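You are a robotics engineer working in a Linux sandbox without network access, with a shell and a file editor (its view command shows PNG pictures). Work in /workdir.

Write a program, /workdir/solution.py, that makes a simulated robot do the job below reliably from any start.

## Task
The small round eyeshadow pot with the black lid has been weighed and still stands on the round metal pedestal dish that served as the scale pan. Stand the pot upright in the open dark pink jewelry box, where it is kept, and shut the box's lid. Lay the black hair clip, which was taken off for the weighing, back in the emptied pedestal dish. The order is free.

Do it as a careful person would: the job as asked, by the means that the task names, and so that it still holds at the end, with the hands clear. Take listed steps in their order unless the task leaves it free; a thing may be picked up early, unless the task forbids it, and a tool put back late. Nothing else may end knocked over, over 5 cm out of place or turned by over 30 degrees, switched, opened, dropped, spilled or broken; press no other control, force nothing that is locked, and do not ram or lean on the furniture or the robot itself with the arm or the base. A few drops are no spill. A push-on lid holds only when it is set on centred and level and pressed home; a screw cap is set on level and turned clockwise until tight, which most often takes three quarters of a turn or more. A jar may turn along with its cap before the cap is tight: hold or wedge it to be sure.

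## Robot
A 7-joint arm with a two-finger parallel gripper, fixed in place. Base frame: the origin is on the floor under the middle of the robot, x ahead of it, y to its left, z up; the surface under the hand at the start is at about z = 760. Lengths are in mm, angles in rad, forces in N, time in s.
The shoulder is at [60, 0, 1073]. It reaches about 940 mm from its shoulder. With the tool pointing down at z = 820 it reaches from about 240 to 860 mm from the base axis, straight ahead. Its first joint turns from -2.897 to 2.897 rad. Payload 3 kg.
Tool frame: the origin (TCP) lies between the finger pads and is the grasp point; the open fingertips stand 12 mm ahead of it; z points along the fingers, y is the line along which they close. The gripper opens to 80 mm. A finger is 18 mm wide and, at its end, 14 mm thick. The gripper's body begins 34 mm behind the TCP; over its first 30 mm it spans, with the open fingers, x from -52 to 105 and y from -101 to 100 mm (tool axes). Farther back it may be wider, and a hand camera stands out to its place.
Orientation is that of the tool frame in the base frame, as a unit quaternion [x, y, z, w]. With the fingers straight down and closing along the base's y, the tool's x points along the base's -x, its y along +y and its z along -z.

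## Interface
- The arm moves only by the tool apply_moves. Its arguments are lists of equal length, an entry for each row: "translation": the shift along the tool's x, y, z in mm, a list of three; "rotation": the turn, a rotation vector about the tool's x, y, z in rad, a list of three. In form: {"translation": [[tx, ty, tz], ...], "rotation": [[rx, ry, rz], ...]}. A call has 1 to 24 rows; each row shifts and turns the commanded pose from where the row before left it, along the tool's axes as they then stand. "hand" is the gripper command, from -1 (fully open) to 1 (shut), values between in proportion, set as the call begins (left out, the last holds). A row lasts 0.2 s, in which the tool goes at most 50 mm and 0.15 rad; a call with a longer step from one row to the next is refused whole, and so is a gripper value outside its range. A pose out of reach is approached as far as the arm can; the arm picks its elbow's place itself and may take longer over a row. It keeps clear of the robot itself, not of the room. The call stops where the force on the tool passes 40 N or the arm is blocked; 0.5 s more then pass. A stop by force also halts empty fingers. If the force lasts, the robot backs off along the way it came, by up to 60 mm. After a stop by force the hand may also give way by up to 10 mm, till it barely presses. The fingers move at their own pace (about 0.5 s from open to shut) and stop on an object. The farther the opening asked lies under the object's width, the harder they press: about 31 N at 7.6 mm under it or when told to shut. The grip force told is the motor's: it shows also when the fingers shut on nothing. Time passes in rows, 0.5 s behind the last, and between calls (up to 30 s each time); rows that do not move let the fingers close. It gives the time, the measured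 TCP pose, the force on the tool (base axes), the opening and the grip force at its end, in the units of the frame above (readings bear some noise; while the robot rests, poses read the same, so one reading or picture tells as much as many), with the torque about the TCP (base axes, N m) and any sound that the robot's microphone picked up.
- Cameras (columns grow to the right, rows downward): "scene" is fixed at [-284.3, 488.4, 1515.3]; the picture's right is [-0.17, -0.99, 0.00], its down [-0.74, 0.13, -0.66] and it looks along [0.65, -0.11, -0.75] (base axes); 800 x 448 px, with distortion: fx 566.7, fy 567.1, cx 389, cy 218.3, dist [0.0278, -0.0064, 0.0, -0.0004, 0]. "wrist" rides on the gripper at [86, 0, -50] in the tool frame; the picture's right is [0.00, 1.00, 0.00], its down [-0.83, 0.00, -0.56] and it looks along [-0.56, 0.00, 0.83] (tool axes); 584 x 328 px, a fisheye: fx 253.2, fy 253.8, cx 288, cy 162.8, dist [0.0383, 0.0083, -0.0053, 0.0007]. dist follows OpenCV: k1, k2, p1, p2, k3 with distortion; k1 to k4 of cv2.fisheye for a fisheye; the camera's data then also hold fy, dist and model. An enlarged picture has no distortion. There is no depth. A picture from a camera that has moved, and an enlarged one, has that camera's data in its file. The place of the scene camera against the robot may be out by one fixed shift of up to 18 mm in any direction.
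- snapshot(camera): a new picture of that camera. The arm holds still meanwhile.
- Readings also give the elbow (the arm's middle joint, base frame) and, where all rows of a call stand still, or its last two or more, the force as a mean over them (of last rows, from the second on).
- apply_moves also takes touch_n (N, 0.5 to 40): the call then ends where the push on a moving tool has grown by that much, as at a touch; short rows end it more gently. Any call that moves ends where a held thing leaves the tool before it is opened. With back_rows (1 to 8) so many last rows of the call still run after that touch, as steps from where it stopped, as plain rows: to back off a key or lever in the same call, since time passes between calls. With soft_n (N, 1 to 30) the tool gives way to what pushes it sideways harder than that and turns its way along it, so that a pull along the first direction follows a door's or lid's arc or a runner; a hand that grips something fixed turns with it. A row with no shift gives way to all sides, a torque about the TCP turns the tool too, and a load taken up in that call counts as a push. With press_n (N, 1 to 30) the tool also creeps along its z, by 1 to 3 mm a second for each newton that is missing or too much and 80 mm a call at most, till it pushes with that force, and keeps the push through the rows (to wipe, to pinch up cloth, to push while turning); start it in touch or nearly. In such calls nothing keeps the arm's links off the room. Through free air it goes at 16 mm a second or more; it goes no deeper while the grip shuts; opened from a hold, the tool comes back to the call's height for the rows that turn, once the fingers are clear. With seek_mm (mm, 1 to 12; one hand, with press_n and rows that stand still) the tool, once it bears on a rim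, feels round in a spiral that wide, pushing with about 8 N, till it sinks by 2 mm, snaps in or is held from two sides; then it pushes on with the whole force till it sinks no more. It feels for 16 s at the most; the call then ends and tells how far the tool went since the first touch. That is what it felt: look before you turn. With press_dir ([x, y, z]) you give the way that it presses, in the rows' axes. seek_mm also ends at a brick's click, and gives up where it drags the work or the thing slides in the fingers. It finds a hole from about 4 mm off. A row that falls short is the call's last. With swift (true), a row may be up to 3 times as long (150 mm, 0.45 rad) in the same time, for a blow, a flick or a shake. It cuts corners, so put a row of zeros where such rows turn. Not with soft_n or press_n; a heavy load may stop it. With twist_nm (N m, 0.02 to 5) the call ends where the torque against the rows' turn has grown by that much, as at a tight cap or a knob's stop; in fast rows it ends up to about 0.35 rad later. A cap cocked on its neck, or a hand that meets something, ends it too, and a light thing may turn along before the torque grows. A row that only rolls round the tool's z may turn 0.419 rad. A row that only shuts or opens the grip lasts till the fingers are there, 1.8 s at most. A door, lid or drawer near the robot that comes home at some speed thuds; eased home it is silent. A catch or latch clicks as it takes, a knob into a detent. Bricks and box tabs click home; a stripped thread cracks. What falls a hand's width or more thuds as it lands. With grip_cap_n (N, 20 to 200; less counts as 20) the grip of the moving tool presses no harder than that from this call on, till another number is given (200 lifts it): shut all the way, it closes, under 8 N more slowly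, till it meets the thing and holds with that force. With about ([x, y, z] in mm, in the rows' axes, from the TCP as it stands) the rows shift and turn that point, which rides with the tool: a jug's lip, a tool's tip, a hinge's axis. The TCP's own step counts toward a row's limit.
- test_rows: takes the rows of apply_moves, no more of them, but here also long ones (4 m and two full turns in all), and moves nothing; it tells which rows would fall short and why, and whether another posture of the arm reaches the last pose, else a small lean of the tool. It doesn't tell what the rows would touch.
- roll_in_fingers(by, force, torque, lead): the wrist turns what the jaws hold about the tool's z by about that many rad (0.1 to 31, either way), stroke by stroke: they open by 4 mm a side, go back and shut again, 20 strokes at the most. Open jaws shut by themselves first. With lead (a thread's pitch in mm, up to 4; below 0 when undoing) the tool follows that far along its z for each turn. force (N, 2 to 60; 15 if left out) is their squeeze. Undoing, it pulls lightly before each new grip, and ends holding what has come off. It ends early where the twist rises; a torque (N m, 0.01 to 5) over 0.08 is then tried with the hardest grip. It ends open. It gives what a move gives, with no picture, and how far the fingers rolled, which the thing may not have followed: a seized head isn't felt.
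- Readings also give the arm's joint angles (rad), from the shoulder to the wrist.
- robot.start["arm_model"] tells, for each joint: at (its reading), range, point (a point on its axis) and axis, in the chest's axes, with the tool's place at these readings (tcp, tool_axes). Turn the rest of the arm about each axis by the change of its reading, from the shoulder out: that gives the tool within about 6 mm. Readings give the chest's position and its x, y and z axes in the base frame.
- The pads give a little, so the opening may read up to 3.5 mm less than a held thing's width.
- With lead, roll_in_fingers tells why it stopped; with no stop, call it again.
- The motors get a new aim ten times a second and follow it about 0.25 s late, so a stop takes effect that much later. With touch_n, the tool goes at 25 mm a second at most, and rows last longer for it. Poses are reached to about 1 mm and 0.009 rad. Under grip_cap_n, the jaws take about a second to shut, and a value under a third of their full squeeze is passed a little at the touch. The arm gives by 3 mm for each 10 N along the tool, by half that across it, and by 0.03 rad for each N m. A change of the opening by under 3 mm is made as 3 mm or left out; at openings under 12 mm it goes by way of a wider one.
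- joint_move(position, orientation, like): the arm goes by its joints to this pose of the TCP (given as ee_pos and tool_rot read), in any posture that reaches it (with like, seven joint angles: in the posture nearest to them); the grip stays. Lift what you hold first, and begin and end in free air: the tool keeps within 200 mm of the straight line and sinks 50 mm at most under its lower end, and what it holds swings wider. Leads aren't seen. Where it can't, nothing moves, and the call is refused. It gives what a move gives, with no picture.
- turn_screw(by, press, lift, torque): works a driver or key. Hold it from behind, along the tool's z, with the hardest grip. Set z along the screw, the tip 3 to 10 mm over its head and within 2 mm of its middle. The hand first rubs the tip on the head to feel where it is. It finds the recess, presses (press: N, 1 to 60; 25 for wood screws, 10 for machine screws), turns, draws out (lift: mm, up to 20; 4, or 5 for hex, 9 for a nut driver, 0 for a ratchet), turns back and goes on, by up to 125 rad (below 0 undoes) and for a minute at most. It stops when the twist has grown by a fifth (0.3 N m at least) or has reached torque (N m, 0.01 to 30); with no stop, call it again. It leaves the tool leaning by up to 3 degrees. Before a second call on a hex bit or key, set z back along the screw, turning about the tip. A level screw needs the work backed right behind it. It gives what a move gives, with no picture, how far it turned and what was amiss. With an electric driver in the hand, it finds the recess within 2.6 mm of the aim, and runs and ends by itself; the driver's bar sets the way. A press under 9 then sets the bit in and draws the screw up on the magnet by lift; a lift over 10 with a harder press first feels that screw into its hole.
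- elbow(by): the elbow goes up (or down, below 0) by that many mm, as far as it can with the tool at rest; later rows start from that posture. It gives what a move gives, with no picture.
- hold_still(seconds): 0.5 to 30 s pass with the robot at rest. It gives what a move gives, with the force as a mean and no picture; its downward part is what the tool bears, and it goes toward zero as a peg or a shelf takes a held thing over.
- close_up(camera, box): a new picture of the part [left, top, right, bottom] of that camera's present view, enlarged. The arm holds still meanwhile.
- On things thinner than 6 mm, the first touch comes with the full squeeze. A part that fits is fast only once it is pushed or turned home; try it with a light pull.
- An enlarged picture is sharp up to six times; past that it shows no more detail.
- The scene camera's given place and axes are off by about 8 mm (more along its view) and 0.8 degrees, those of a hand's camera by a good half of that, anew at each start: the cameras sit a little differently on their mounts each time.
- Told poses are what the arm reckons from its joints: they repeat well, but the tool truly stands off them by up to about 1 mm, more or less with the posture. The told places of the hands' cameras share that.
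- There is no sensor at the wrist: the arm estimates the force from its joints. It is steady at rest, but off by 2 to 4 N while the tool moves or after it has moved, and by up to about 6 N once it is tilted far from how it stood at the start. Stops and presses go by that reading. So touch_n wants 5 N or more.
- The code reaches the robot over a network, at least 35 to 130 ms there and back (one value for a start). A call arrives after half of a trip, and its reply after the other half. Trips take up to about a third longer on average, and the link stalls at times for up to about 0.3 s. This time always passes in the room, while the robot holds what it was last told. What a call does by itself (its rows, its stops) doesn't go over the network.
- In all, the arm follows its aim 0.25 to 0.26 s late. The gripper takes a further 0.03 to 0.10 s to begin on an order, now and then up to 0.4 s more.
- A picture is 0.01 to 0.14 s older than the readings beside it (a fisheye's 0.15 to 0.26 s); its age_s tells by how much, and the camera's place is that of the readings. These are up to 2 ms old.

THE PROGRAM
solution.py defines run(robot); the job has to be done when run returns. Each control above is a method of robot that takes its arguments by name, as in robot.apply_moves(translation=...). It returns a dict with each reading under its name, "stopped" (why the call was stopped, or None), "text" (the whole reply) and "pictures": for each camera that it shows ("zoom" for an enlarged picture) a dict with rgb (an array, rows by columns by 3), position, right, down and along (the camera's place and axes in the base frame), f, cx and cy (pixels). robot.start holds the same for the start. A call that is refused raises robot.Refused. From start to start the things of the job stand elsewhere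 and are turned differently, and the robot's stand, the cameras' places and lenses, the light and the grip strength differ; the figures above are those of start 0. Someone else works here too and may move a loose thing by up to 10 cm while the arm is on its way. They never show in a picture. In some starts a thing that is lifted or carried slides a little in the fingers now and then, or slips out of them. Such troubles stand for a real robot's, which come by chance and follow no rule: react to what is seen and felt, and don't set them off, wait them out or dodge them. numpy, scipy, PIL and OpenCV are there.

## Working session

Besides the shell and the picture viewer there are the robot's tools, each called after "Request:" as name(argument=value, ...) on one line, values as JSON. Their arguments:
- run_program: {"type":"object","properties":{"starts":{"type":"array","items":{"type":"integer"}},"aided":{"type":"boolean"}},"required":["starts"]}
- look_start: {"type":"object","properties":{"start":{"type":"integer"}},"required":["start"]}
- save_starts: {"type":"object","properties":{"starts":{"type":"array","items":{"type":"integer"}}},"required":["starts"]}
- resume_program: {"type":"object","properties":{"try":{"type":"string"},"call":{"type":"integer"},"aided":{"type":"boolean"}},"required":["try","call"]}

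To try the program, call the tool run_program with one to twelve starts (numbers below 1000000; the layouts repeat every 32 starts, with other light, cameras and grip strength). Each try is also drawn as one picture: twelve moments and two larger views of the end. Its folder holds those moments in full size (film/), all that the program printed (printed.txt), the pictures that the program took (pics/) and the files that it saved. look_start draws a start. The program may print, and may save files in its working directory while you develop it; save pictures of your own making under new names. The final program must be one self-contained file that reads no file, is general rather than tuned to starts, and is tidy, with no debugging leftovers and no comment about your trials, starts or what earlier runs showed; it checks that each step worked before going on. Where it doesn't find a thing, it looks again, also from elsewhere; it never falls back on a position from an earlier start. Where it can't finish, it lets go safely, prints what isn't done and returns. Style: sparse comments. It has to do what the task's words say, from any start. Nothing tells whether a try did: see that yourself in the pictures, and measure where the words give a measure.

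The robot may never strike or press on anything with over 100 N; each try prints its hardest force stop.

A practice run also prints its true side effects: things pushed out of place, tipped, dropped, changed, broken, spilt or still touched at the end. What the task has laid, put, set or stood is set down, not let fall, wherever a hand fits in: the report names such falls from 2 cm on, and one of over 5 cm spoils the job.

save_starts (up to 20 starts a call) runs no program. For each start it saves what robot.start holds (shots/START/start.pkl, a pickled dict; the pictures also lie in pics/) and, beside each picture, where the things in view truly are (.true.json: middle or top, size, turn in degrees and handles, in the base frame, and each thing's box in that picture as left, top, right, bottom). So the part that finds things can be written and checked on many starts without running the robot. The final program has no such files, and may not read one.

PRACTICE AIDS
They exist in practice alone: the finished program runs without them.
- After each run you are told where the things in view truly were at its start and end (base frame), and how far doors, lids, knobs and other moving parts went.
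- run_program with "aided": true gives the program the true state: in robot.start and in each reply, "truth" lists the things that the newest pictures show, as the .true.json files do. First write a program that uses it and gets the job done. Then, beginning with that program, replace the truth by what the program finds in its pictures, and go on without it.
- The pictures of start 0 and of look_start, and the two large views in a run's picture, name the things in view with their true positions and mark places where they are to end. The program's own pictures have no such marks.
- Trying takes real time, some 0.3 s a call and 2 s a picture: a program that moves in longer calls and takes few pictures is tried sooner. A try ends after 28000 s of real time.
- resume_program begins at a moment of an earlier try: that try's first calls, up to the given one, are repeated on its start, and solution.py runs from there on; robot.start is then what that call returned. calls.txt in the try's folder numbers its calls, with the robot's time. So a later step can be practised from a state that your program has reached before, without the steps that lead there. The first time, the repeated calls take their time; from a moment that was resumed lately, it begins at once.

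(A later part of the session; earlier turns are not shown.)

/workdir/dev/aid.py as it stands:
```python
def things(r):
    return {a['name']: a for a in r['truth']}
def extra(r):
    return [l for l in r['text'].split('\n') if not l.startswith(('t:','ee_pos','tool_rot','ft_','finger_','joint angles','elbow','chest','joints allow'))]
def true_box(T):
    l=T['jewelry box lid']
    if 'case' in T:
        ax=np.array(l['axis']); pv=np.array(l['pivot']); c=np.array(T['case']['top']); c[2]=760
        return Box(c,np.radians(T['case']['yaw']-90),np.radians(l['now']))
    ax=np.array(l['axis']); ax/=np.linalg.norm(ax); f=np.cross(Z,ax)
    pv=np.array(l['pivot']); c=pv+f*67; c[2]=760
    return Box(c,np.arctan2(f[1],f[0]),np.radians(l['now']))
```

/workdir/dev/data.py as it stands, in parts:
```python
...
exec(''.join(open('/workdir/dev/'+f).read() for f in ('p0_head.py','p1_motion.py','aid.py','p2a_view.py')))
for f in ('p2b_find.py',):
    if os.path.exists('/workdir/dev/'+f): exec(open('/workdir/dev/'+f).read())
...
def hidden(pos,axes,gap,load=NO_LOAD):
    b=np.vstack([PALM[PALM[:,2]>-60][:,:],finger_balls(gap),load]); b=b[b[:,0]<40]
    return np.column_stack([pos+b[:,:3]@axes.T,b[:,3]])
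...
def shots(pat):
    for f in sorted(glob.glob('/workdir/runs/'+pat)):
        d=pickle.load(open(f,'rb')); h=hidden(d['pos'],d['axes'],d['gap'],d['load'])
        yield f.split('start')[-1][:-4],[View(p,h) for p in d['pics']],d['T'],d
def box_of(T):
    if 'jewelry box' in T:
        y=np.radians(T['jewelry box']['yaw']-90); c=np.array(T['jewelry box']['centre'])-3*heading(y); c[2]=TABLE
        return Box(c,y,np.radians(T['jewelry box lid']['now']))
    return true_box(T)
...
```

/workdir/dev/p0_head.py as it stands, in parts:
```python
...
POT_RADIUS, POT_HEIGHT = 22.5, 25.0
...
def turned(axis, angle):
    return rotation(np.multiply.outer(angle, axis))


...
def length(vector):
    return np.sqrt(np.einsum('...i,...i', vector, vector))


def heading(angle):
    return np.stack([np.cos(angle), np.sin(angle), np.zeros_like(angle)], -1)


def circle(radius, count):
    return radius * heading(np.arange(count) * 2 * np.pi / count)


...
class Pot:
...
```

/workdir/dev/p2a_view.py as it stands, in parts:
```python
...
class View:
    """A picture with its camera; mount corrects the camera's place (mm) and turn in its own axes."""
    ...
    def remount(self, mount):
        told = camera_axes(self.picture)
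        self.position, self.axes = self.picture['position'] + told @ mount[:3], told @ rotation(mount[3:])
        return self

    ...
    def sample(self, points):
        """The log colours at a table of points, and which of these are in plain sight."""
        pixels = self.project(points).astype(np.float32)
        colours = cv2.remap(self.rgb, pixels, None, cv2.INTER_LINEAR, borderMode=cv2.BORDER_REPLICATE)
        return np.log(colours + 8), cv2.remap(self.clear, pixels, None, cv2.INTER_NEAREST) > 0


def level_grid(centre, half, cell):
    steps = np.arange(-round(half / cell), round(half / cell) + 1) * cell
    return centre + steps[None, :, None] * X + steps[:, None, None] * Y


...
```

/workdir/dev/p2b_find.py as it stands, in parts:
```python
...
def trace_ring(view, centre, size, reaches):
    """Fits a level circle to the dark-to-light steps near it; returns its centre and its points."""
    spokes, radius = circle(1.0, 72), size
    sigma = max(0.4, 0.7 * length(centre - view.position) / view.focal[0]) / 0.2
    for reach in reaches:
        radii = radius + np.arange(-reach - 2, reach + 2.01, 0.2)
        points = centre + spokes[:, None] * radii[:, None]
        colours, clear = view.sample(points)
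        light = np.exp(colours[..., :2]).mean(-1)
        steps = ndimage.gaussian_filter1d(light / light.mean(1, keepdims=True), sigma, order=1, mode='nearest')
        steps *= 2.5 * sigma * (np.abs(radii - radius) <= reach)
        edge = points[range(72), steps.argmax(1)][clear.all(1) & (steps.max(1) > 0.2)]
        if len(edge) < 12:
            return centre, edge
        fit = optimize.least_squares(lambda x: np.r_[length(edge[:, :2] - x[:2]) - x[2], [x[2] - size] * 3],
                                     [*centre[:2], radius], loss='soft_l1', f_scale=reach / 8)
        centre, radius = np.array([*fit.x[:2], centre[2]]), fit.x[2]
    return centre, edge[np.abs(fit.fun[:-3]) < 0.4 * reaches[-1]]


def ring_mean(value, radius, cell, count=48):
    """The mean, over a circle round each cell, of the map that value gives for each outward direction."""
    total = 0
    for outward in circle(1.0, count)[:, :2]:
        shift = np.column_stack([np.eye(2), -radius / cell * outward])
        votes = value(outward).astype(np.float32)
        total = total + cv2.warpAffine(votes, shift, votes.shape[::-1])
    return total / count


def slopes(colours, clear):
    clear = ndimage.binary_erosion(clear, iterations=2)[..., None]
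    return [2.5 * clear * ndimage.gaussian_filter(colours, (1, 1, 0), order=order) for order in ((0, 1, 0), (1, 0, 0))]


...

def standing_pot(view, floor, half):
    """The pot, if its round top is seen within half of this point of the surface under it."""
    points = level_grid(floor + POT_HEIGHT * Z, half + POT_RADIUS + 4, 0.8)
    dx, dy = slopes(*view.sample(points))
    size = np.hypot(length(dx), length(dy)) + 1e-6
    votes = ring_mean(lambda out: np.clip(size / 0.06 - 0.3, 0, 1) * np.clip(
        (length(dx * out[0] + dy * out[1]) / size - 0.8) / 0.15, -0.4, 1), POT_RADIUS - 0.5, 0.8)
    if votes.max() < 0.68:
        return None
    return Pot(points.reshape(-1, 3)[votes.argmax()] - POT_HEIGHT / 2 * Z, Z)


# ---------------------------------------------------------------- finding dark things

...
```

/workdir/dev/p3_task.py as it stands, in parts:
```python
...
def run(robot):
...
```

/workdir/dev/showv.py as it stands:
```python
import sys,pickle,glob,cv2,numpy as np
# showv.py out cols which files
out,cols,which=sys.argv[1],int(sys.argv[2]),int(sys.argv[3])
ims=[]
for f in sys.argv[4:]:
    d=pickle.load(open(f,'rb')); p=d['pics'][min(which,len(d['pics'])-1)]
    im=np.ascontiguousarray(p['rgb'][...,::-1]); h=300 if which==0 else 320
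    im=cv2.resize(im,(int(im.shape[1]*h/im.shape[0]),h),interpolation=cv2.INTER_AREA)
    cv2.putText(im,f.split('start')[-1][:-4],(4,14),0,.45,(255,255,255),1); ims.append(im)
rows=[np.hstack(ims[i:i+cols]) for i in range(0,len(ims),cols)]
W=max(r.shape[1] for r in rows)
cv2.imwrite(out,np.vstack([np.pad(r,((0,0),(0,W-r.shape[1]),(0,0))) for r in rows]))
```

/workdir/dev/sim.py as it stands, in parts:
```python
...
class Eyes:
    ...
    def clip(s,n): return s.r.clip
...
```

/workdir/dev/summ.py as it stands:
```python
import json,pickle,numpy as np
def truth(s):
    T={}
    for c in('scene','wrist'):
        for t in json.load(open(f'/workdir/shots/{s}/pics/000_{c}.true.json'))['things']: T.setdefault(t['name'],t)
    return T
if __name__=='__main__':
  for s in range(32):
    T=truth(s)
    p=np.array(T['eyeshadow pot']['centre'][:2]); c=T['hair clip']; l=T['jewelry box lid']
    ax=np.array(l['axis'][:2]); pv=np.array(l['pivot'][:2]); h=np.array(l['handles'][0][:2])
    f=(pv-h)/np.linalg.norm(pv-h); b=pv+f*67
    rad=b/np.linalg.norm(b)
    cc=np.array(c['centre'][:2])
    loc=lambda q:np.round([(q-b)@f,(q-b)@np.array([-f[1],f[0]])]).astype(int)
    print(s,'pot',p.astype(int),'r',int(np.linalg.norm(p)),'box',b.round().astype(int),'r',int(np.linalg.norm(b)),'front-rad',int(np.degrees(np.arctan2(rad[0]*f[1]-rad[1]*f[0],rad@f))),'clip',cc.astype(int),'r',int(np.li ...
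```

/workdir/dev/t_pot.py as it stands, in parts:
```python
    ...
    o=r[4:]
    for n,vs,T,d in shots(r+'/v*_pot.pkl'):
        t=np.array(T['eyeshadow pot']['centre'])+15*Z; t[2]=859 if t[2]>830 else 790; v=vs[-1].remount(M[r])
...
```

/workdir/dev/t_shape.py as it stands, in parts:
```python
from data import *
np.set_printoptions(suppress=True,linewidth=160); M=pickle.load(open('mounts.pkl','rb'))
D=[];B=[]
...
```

Request:
run_program(starts=[9], aided=true)

```text
start 9: the program ran to its end; ended at 213 s after 112 calls; force stops 0; side effects: none; picture: runs/017_start9/film.png
truly, at the start (base frame, mm): eyeshadow pot middle [573.0, 40.0, 844.0], turned -90.0 degrees; case top [448.0, 412.0, 765.0], turned -95.0 degrees; jewelry box lid middle [534.0, 405.0, 910.0], turned to 100.0 degrees (shut 0.0, open 100.0); hair clip middle [457.0, 201.0, 764.0], turned 114.0 degrees; clip stand top [573.0, 40.0, 834.0], turned -90.0 degrees; jewelry box middle [445.0, 412.0, 802.0], turned -95.0 degrees; black hair clip arm middle [457.0, 201.0, 766.0], turned to -0.0 degrees (shut 0.0, open 24.0)
truly, at the end (base frame, mm): eyeshadow pot middle [595.0, 52.0, 844.0], turned 7.0 degrees; case top [448.0, 412.0, 765.0], turned -94.0 degrees; jewelry box lid middle [535.0, 405.0, 910.0], turned to 100.0 degrees (shut 0.0, open 100.0); hair clip middle [457.0, 201.0, 764.0], turned 114.0 degrees; clip stand top [573.0, 40.0, 834.0], turned -90.0 degrees; eyeshadow pot lid middle [595.0, 52.0, 854.0], turned 7.0 degrees; pedestal dish middle [573.0, 40.0, 807.0], turned -90.0 degrees; black hair clip arm middle [457.0, 201.0, 766.0], turned to -0.0 degrees (shut 0.0, open 24.0); bangle middle [793.0, 170.0, 765.0], turned -90.0 degrees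; mirror light knob middle [812.0, -121.0, 790.0], turned to 0.0 degrees (shut 0.0, open 120.0); mirror head middle [878.0, -116.0, 1088.0], turned to -0.0 degrees (shut 0.0, open 180.0); makeup mirror middle [878.0, -116.0, 929.0], turned -90.0 degrees; paper tissue middle [767.0, -217.0, 762.0], its own corners [[709.0, -152.0, 762.0], [681.0, -241.0, 760.0], [824.0, -286.0, 760.0], [852.0, -190.0, 760.0]], 100% lying open; swatch card middle [665.0, -310.0, 760.0], turned -84.0 degrees; jewelry box middle [445.0, 412.0, 802.0], turned -94.0 degrees
truly, parts that move: jewelry box lid turns from 0 (shut) to 100 (open) degrees: 100 at the start, 100 to 100 on the way, 100 at the end; black hair clip arm turns from 0 (shut) to 24 (open) degrees: -0 at the start, -0 to -0 on the way, -0 at the end; mirror head turns from 0 (shut) to 180 (open) degrees: -0 at the start, -0 to -0 on the way, -0 at the end; mirror light knob turns from 0 (shut) to 120 (open) degrees: 0 at the start, 0 to 0 on the way, 0 at the end; gold hair clip arm turns from 0 (shut) to 24 (open) degrees: -0 at the start, -0 to -0 on the way, -0 at the end
```

```bash
cd /workdir && grep -E "TRUE|photos|grasp|lower|heard" runs/017_start9/log.txt | sed "s/'name': 'eyeshadow pot', //; s/'size'.*'tilt'/tilt/; s/, 'box.*}//" | cut -c1-130; cd dev; python3 - <<'E'
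import re,subprocess
n=[int(l.split()[1]) for l in open('/workdir/runs/017_start9/log.txt') if l.startswith('photos')]
fs=[f'/workdir/runs/017_start9/w{k-d:03d}.pkl' for d in (4,0) for k in n]
subprocess.run(['python3','showv.py','g.png','5','0']+fs)
E
```

```text
[23 t37] lower short 0.4 at [573.6  39.7 860.4] [120.   0.   0.] gap 61.9 f [-0.6, 0.6, 0.6]
[24 t38] grasp 43.8
[28 t48] lower short -0.1 at [600.5 229.5 786.4] [179.9  -0.1  -0.2] gap 43.8 f [0.0, 0.3, 0.8]
photos 37
TRUE {'centre': [600.0, 229.0, 770.0], tilt: 0, 'foot_top_z': [760.0, 781.0]} [600.0, 229.0, 780.0]
[42 t76] lower short 0.4 at [600.  228.9 785.9] [120.  26.  15.] gap 61.8 f [-0.3, 0.0, 1.0]
[43 t77] grasp 43.8
[48 t90] lower short -0.9 at [612.7 226.8 785.9] [-15.   12.9  48.3] gap 43.8 f [0.9, 0.7, 0.7]
photos 56
TRUE {'centre': [599.0, 226.0, 782.0], tilt: 86, 'foot_top_z': [750.0, 813.0]} [608.0, 223.0, 782.0]
[62 t119] lower short 0.9 at [600.7 226.  782.9] [-18.4  -6.3 -19. ] gap 61.8 f [0.3, 1.0, 0.7]
[63 t120] grasp 43.9
[67 t130] lower short 1.8 at [600.7 230.  782. ] [-15.1  12.7  48.2] gap 43.9 f [-0.2, 0.6, 1.3]
photos 75
TRUE {'centre': [608.0, 229.0, 775.0], tilt: 180, 'foot_top_z': [764.0, 785.0]} [608.0, 229.0, 765.0]
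[80 t151] lower short 0.3 at [607.7 229.6 786.8] [120.   0.   0.] gap 61.9 f [-1.0, -0.5, 0.6]
[81 t152] grasp 41.9
[85 t163] lower short 0.7 at [582.1  46.2 861.1] [45.3 -0.2  0.2] gap 41.9 f [0.1, -0.7, 2.9]
photos 93
TRUE {'centre': [581.0, 45.0, 849.0], tilt: 180, 'foot_top_z': [838.0, 859.0]} [581.0, 45.0, 839.0]
[98 t188] lower short 0.0 at [581.6  44.4 860.5] [ 30.  15. -26.] gap 61.8 f [-0.9, 0.6, 0.8]
[99 t189] grasp 42.1
[103 t199] lower short -1.6 at [584.7  46.6 861.9] [ 30.  -25.   43.3] gap 42.1 f [-1.2, 1.3, 1.1]
photos 111
TRUE {'centre': [595.0, 52.0, 844.0], tilt: 0, 'foot_top_z': [834.0, 855.0]} [595.0, 52.0, 854.0]
```

View /workdir/dev/g.png

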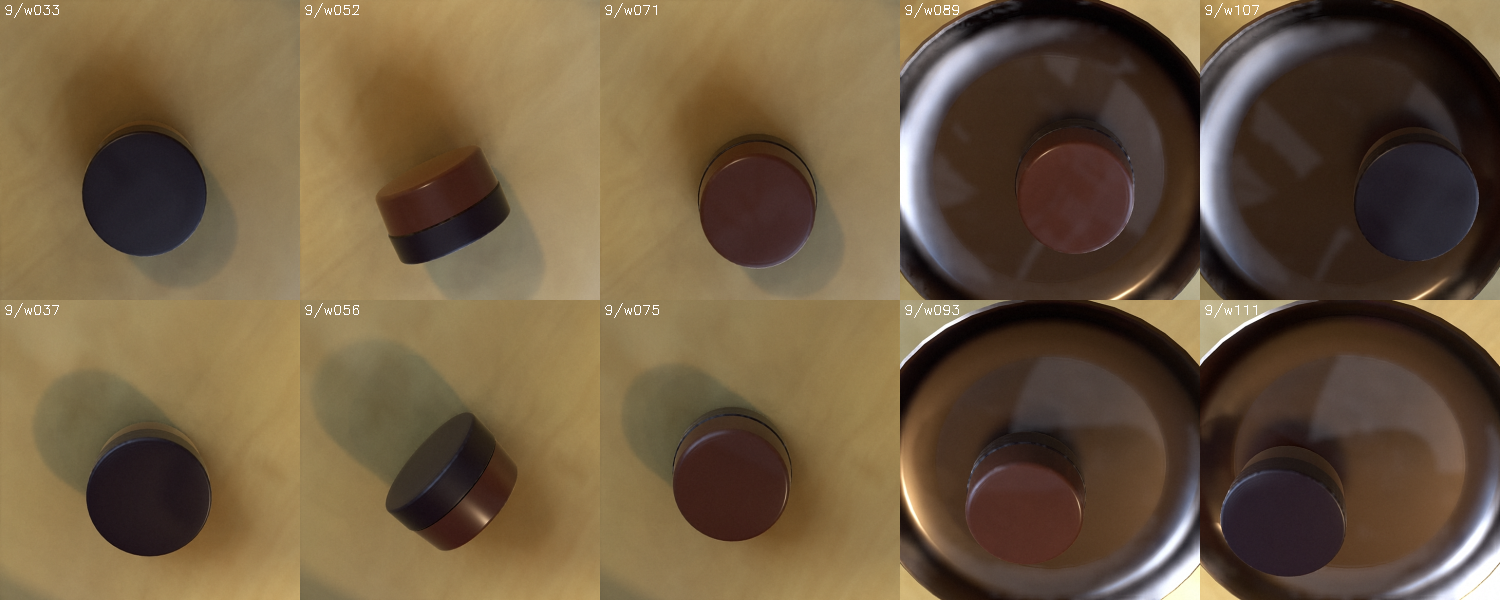

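```bash
cd /workdir/dev && python3 - <<'E'
s=open('p2b_find.py').read()
a=s.index("def ring_mean"); b=s.index("def slopes")
s=s[:a]+'''def outline_mean(value, offsets, normals):
    """For each cell, the mean of value(normal) over an outline round it; offsets are in cells."""
    total = 0
    for offset, normal in zip(offsets, normals):
        votes = value(normal).astype(np.float32)
        total = total + cv2.warpAffine(votes, np.column_stack([np.eye(2), -offset[:2]]), votes.shape[::-1])
    return total / len(offsets)


def ring_mean(value, radius, cell, count=48):
    return outline_mean(value, circle(radius / cell, count), circle(1.0, count))


'''+s[b:]
a=s.index("def standing_pot"); b=s.index("# ---------------------------------------------------------------- finding dark things")
s=s[:a]+'''def pot_edges(pot, eye):
    """Points on the pot's edges as they appear on the level of its middle, and their normals."""
    if pot.flat:
        normals = circle(1.0, 48)
        points = pot.centre + POT_HEIGHT / 2 * Z + (21.8 if pot.up[2] > 0 else 20.6) * normals
        ways = np.cross(Z, normals)
    else:
        sight, spokes = eye - pot.centre, circle(1.0, 28) @ np.array([Z, np.cross(pot.up, Z), pot.up])
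        side = np.cross(pot.up, sight) / length(np.cross(pot.up, sight))
        points = [pot.centre + step * pot.up + sign * 21.5 * side for step in (-9, -3, 4, 9) for sign in (-1, 1)]
        ways = [pot.up] * len(points)
        for step, radius in ((12.3, 22.0), (1.5, 22.0), (-12.3, 20.8)):
            seen = spokes[(spokes @ sight > 30) | (step * (sight @ pot.up) > 400)]
            points += [*(pot.centre + step * pot.up + radius * seen)]
            ways += [*np.cross(pot.up, seen)]
    here, beside = (eye + rays * ((pot.centre - eye)[2] / rays[:, 2:])
                    for rays in (np.array(points) - eye, np.add(points, ways) - eye))
    normals = np.cross(Z, beside - here)
    return here, normals / length(normals)[:, None]


def match_pot(view, pots, half, cell):
    """The best of these attitudes and its best place within half of their middle, with a score up to 1."""
    points = level_grid(pots[0].centre, half + 36, cell)
    dx, dy = slopes(*view.sample(points))
    xx, xy, yy = (np.einsum('ijk,ijk->ij', a, b) for a, b in ((dx, dx), (dx, dy), (dy, dy)))
    size = xx + yy + 1e-9
    weight, near = np.clip(np.sqrt(size) / 0.06 - 0.3, 0, 1), np.abs(points - pots[0].centre).max(-1) <= half

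    def across(normal):
        share = (normal[0] ** 2 * xx + 2 * normal[0] * normal[1] * xy + normal[1] ** 2 * yy) / size
        return weight * np.clip((share - 0.65) / 0.25, -0.4, 1)

    matches = []
    for pot in pots:
        edge, normals = pot_edges(pot, view.position)
        votes = outline_mean(across, (edge - pot.centre) / cell, normals) * near
        matches.append((votes.max(), Pot(points.reshape(-1, 3)[votes.argmax()], pot.up)))
    return max(matches, key=lambda pair: pair[0])


def redness(view, points):
    return np.median(view.sample(points[None])[0] @ [1, -1, 0])


def standing_pot(view, floor, half):
    _, pot = match_pot(view, [Pot(floor + POT_HEIGHT / 2 * Z, up) for up in (Z, -Z)], half, 1.2)
    scores, pots = zip(*(match_pot(view, [Pot(pot.centre, up)], 3, 0.6) for up in (Z, -Z)))
    red = redness(view, pot.centre + POT_HEIGHT / 2 * Z + np.vstack([circle(6, 8), circle(14, 16)]))
    return scores, red, pots


def lying_pot(view, floor, half):
    yaws = np.radians(np.arange(0, 360, 15))
    _, pot = match_pot(view, [Pot(floor + POT_RADIUS * Z, up) for up in heading(yaws)], half, 1.6)
    halves = [pot.centre + step * pot.up + circle(POT_RADIUS, 24)[[0, 1, 2, -1, -2]]
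              @ np.array([Z, np.cross(pot.up, Z), pot.up]) for step in (-6, 7)]
    redder = redness(view, halves[0]) - redness(view, halves[1])
    ups = np.sign(redder) * pot.up @ turned(Z, np.radians(np.arange(-12, 13, 3)))
    score, pot = match_pot(view, [Pot(pot.centre, up) for up in ups], 4, 0.8)
    return score, abs(redder), pot


'''+s[b:]
open('p2b_find.py','w').write(s)
E
cat >> data.py <<'E'
def wshots(pat):
    for f in sorted(glob.glob('/workdir/runs/'+pat)):
        d=pickle.load(open(f,'rb')); h=hidden(d['pos'],d['axes'],d['gap'],d['load'])
        yield f.split('start')[-1][:-4],View(d['pics'][0],h,d['mount']),d['T'],d
E
cat > t_pot2.py <<'E'
from data import *
np.set_printoptions(suppress=True,linewidth=160,precision=2); M=pickle.load(open('mounts.pkl','rb'))
def rep(n,v,fl,half=30,t=None):
    sc,red,ps=standing_pot(v,fl,half); s2,rr,p2=lying_pot(v,fl,half)
    return f'{n} up {sc[0]:.2f} dn {sc[1]:.2f} red {red:.2f} | ly {s2:.2f} {rr:.2f}'+(f' {(p2.centre-t).round()} {p2.up}' if t is not None else '')
for k,fl in ((37,[600,229,760]),(56,[599,226,760]),(75,[608,229,760]),(93,[581,45,834]),(111,[595,52,834])):
    print(' || '.join(rep(n[2:],v,np.array(fl,float)+[7,-9,0],t=np.array([601,225,782.5]) if k==56 else None) for d in (4,2,0) for n,v,T,_ in wshots(f'017*/w{k-d:03d}.pkl')))
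for r in M:
    o=[]
    for n,vs,T,d in list(shots(r+'/v*_pot.pkl'))[:3]:
        t=np.array(T['eyeshadow pot']['centre']); t[2]=834 if t[2]>830 else 765; o.append(rep('',vs[-1].remount(M[r]),t+[6,-9,0]))
    for n,vs,T,d in list(shots(r+'/v*_dish.pkl'))[3:4]:
        o.append(rep('EMPTY',vs[-1].remount(M[r]),np.array([*T['clip stand']['top'][:2],834.])).replace(' red',''))
    for n,vs,T,d in list(shots(r+'/v04_box.pkl')):
        o.append(rep('BOX',vs[-1].remount(M[r]),box_of(T).foot+5*Z).replace(' red',''))
    print(r[9:],' ||'.join(o).replace(' up','').replace(' dn','').replace(' ly',''))
E
time python3 t_pot2.py
```

```text
w033 up 1.00 dn 0.85 red 0.08 | ly 0.46 0.04 || w035 up 1.00 dn 0.81 red 0.11 | ly 0.50 0.02 || w037 up 0.99 dn 0.89 red 0.29 | ly 0.45 0.06
w052 up 0.52 dn 0.51 red 0.47 | ly 0.59 0.43 [0. 2. 0.] [ 0.97 -0.26  0.  ] || w054 up 0.43 dn 0.55 red 0.48 | ly 0.72 0.46 [0. 1. 0.] [ 0.95 -0.31  0.  ] || w056 up 0.60 dn 0.61 red 0.24 | ly 0.76 0.24 [0. 2. 0.] [ 0.97 -0.26  0.  ]
w071 up 0.91 dn 0.96 red 0.45 | ly 0.39 0.03 || w073 up 0.63 dn 0.94 red 0.50 | ly 0.59 0.07 || w075 up 0.74 dn 0.96 red 0.55 | ly 0.42 0.02
w089 up 0.74 dn 0.88 red 0.49 | ly 0.51 0.21 || w091 up 0.63 dn 0.92 red 0.27 | ly 0.46 0.11 || w093 up 0.68 dn 0.93 red 0.52 | ly 0.57 0.33
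w107 up 0.98 dn 0.77 red 0.07 | ly 0.42 0.02 || w109 up 0.70 dn 0.73 red -0.07 | ly 0.38 0.01 || w111 up 0.90 dn 0.84 red 0.29 | ly 0.50 0.01
9  0.91 0.81 red 0.30 | 0.50 0.09 || 0.92 0.83 red 0.32 | 0.57 0.14 || 0.92 0.70 red 0.62 | 0.57 0.62 ||EMPTY 0.38 0.34 0.35 | 0.52 0.03 ||BOX 0.29 0.21 1.62 | 0.40 0.11
12  0.87 0.86 red 0.30 | 0.58 0.29 || 0.91 0.84 red 0.35 | 0.54 0.18 || 0.99 0.87 red 0.21 | 0.53 1.38 ||EMPTY 0.79 0.78 0.03 | 0.62 0.01 ||BOX 0.29 0.33 1.57 | 0.41 0.26
15  0.92 0.77 red 0.32 | 0.49 0.14 || 0.99 0.78 red 0.36 | 0.57 0.29 || 0.97 0.77 red 0.29 | 0.50 0.14 ||EMPTY 0.37 0.38 0.39 | 0.46 0.22 ||BOX 0.24 0.30 1.61 | 0.25 0.10
18  0.90 0.72 red 0.30 | 0.52 0.34 || 0.96 0.72 red 0.35 | 0.34 0.28 || 0.82 0.72 red 0.35 | 0.42 0.05 ||EMPTY 0.48 0.38 0.02 | 0.31 0.20 ||BOX 0.18 0.19 1.28 | 0.27 0.04
20  0.97 0.76 red 0.34 | 0.49 0.11 || 0.98 0.79 red 0.37 | 0.49 0.04 || 0.96 0.79 red 0.34 | 0.72 0.14 ||EMPTY 0.97 0.83 0.34 | 0.58 0.42 ||BOX 0.45 0.36 1.77 | 0.20 0.09
27  0.96 0.85 red 0.33 | 0.58 0.21 || 0.95 0.92 red 0.32 | 0.60 0.18 || 0.99 0.91 red 0.52 | 0.47 0.10 ||EMPTY 0.00 0.00 0.23 | 0.00 0.01 ||BOX 0.29 0.28 1.10 | 0.58 0.29
29  0.96 0.89 red 0.36 | 0.56 0.41 || 0.96 0.97 red 0.03 | 0.41 0.00 || 1.00 0.93 red 0.52 | 0.59 0.98 ||EMPTY 0.35 0.40 0.35 | 0.61 0.05 ||BOX 0.28 0.31 1.63 | 0.27 0.00
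3  0.88 0.72 red 0.30 | 0.53 0.04 || 0.87 0.63 red 0.36 | 0.44 0.16 || 0.91 0.84 red 0.45 | 0.61 0.12 ||EMPTY 0.38 0.40 0.04 | 0.47 0.03 ||BOX 0.27 0.23 1.25 | 0.42 0.01
4  0.92 0.78 red 0.33 | 0.54 0.36 || 0.97 0.83 red 0.36 | 0.45 0.34 || 0.96 0.82 red 0.35 | 0.61 0.34 ||EMPTY 0.95 0.84 0.33 | 0.47 0.38 ||BOX 0.29 0.23 1.23 | 0.40 0.08
real	0m15.067s
user	0m14.240s
sys	0m0.550s
```

```bash
cd /workdir/dev && python3 - <<'E'
s=open('p2b_find.py').read()
s=s.replace("points = pot.centre + POT_HEIGHT / 2 * Z + (21.8 if pot.up[2] > 0 else 20.6) * normals","points = pot.centre + POT_HEIGHT / 2 * Z + 21.6 * normals")
s=s.replace('''    dx, dy = slopes(*view.sample(points))
    xx, xy''','''    colours, clear = view.sample(points)
    dx, dy = slopes(colours, clear)
    broad = np.hypot(*map(length, slopes(ndimage.gaussian_filter(colours, (2.5, 2.5, 0)), clear)))
    xx, xy''')
s=s.replace('''    weight, near = np.clip(np.sqrt(size) / 0.06 - 0.3, 0, 1), np.abs(points - pots[0].centre).max(-1) <= half
''','''    weight = np.clip((np.sqrt(size) - 1.1 * broad) / 0.025 - 0.2, 0, 1)
    near = np.abs(points - pots[0].centre).max(-1) <= half
''')
a=s.index("def standing_pot"); b=s.index("def lying_pot")
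s=s[:a]+'''def standing_pot(view, floor, half):
    return match_pot(view, [Pot(floor + POT_HEIGHT / 2 * Z, Z)], half, 0.8)


'''+s[b:]
open('p2b_find.py','w').write(s)
s=open('t_pot2.py').read()
s=s.replace("sc,red,ps=standing_pot(v,fl,half)","sc,ps=standing_pot(v,fl,half)").replace("up {sc[0]:.2f} dn {sc[1]:.2f} red {red:.2f}","up {sc:.2f}")
open('t_pot2.py','w').write(s)
E
time python3 t_pot2.py
```

```text
w033 up 0.85 | ly 0.23 0.03 || w035 up 0.95 | ly 0.45 0.01 || w037 up 0.93 | ly 0.28 0.01
w052 up 0.36 | ly 0.54 0.43 [0. 2. 0.] [ 0.97 -0.26  0.  ] || w054 up 0.30 | ly 0.54 0.30 [0. 1. 0.] [ 0.95 -0.31  0.  ] || w056 up 0.41 | ly 0.59 0.26 [0. 2. 0.] [ 0.97 -0.26  0.  ]
w071 up 0.77 | ly 0.30 0.06 || w073 up 0.51 | ly 0.34 0.09 || w075 up 0.64 | ly 0.26 0.00
w089 up 0.65 | ly 0.37 0.04 || w091 up 0.57 | ly 0.37 0.31 || w093 up 0.59 | ly 0.41 0.36
w107 up 0.93 | ly 0.32 0.02 || w109 up 0.66 | ly 0.33 0.01 || w111 up 0.84 | ly 0.38 0.03
9  0.89 | 0.40 0.10 || 0.90 | 0.43 0.19 || 0.72 | 0.38 0.62 ||EMPTY 0.27 | 0.33 0.16 ||BOX 0.26 | 0.32 0.05
12  0.83 | 0.40 0.28 || 0.85 | 0.46 0.18 || 0.98 | 0.41 1.46 ||EMPTY 0.28 | 0.26 0.26 ||BOX 0.34 | 0.26 0.01
15  0.89 | 0.39 0.29 || 0.91 | 0.46 0.13 || 0.88 | 0.41 0.87 ||EMPTY 0.30 | 0.40 0.15 ||BOX 0.26 | 0.23 0.08
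18  0.85 | 0.44 0.26 || 0.85 | 0.48 0.27 || 0.82 | 0.34 0.89 ||EMPTY 0.30 | 0.23 0.09 ||BOX 0.26 | 0.24 0.04
20  0.90 | 0.38 0.12 || 0.94 | 0.46 0.03 || 0.94 | 0.33 0.07 ||EMPTY 0.91 | 0.36 0.01 ||BOX 0.33 | 0.20 0.09
27  0.91 | 0.37 0.13 || 0.93 | 0.27 0.06 || 0.95 | 0.38 0.10 ||EMPTY 0.00 | 0.00 0.01 ||BOX 0.20 | 0.26 0.14
29  0.92 | 0.40 0.31 || 0.92 | 0.45 0.36 || 1.00 | 0.38 0.86 ||EMPTY 0.25 | 0.29 0.12 ||BOX 0.26 | 0.27 0.00
3  0.85 | 0.43 0.33 || 0.82 | 0.32 0.00 || 0.84 | 0.38 0.50 ||EMPTY 0.29 | 0.26 0.02 ||BOX 0.33 | 0.35 0.08
4  0.86 | 0.41 0.32 || 0.87 | 0.41 0.32 || 0.92 | 0.37 0.30 ||EMPTY 0.87 | 0.30 0.38 ||BOX 0.25 | 0.29 0.02
real	0m14.206s
user	0m13.835s
sys	0m0.347s
```

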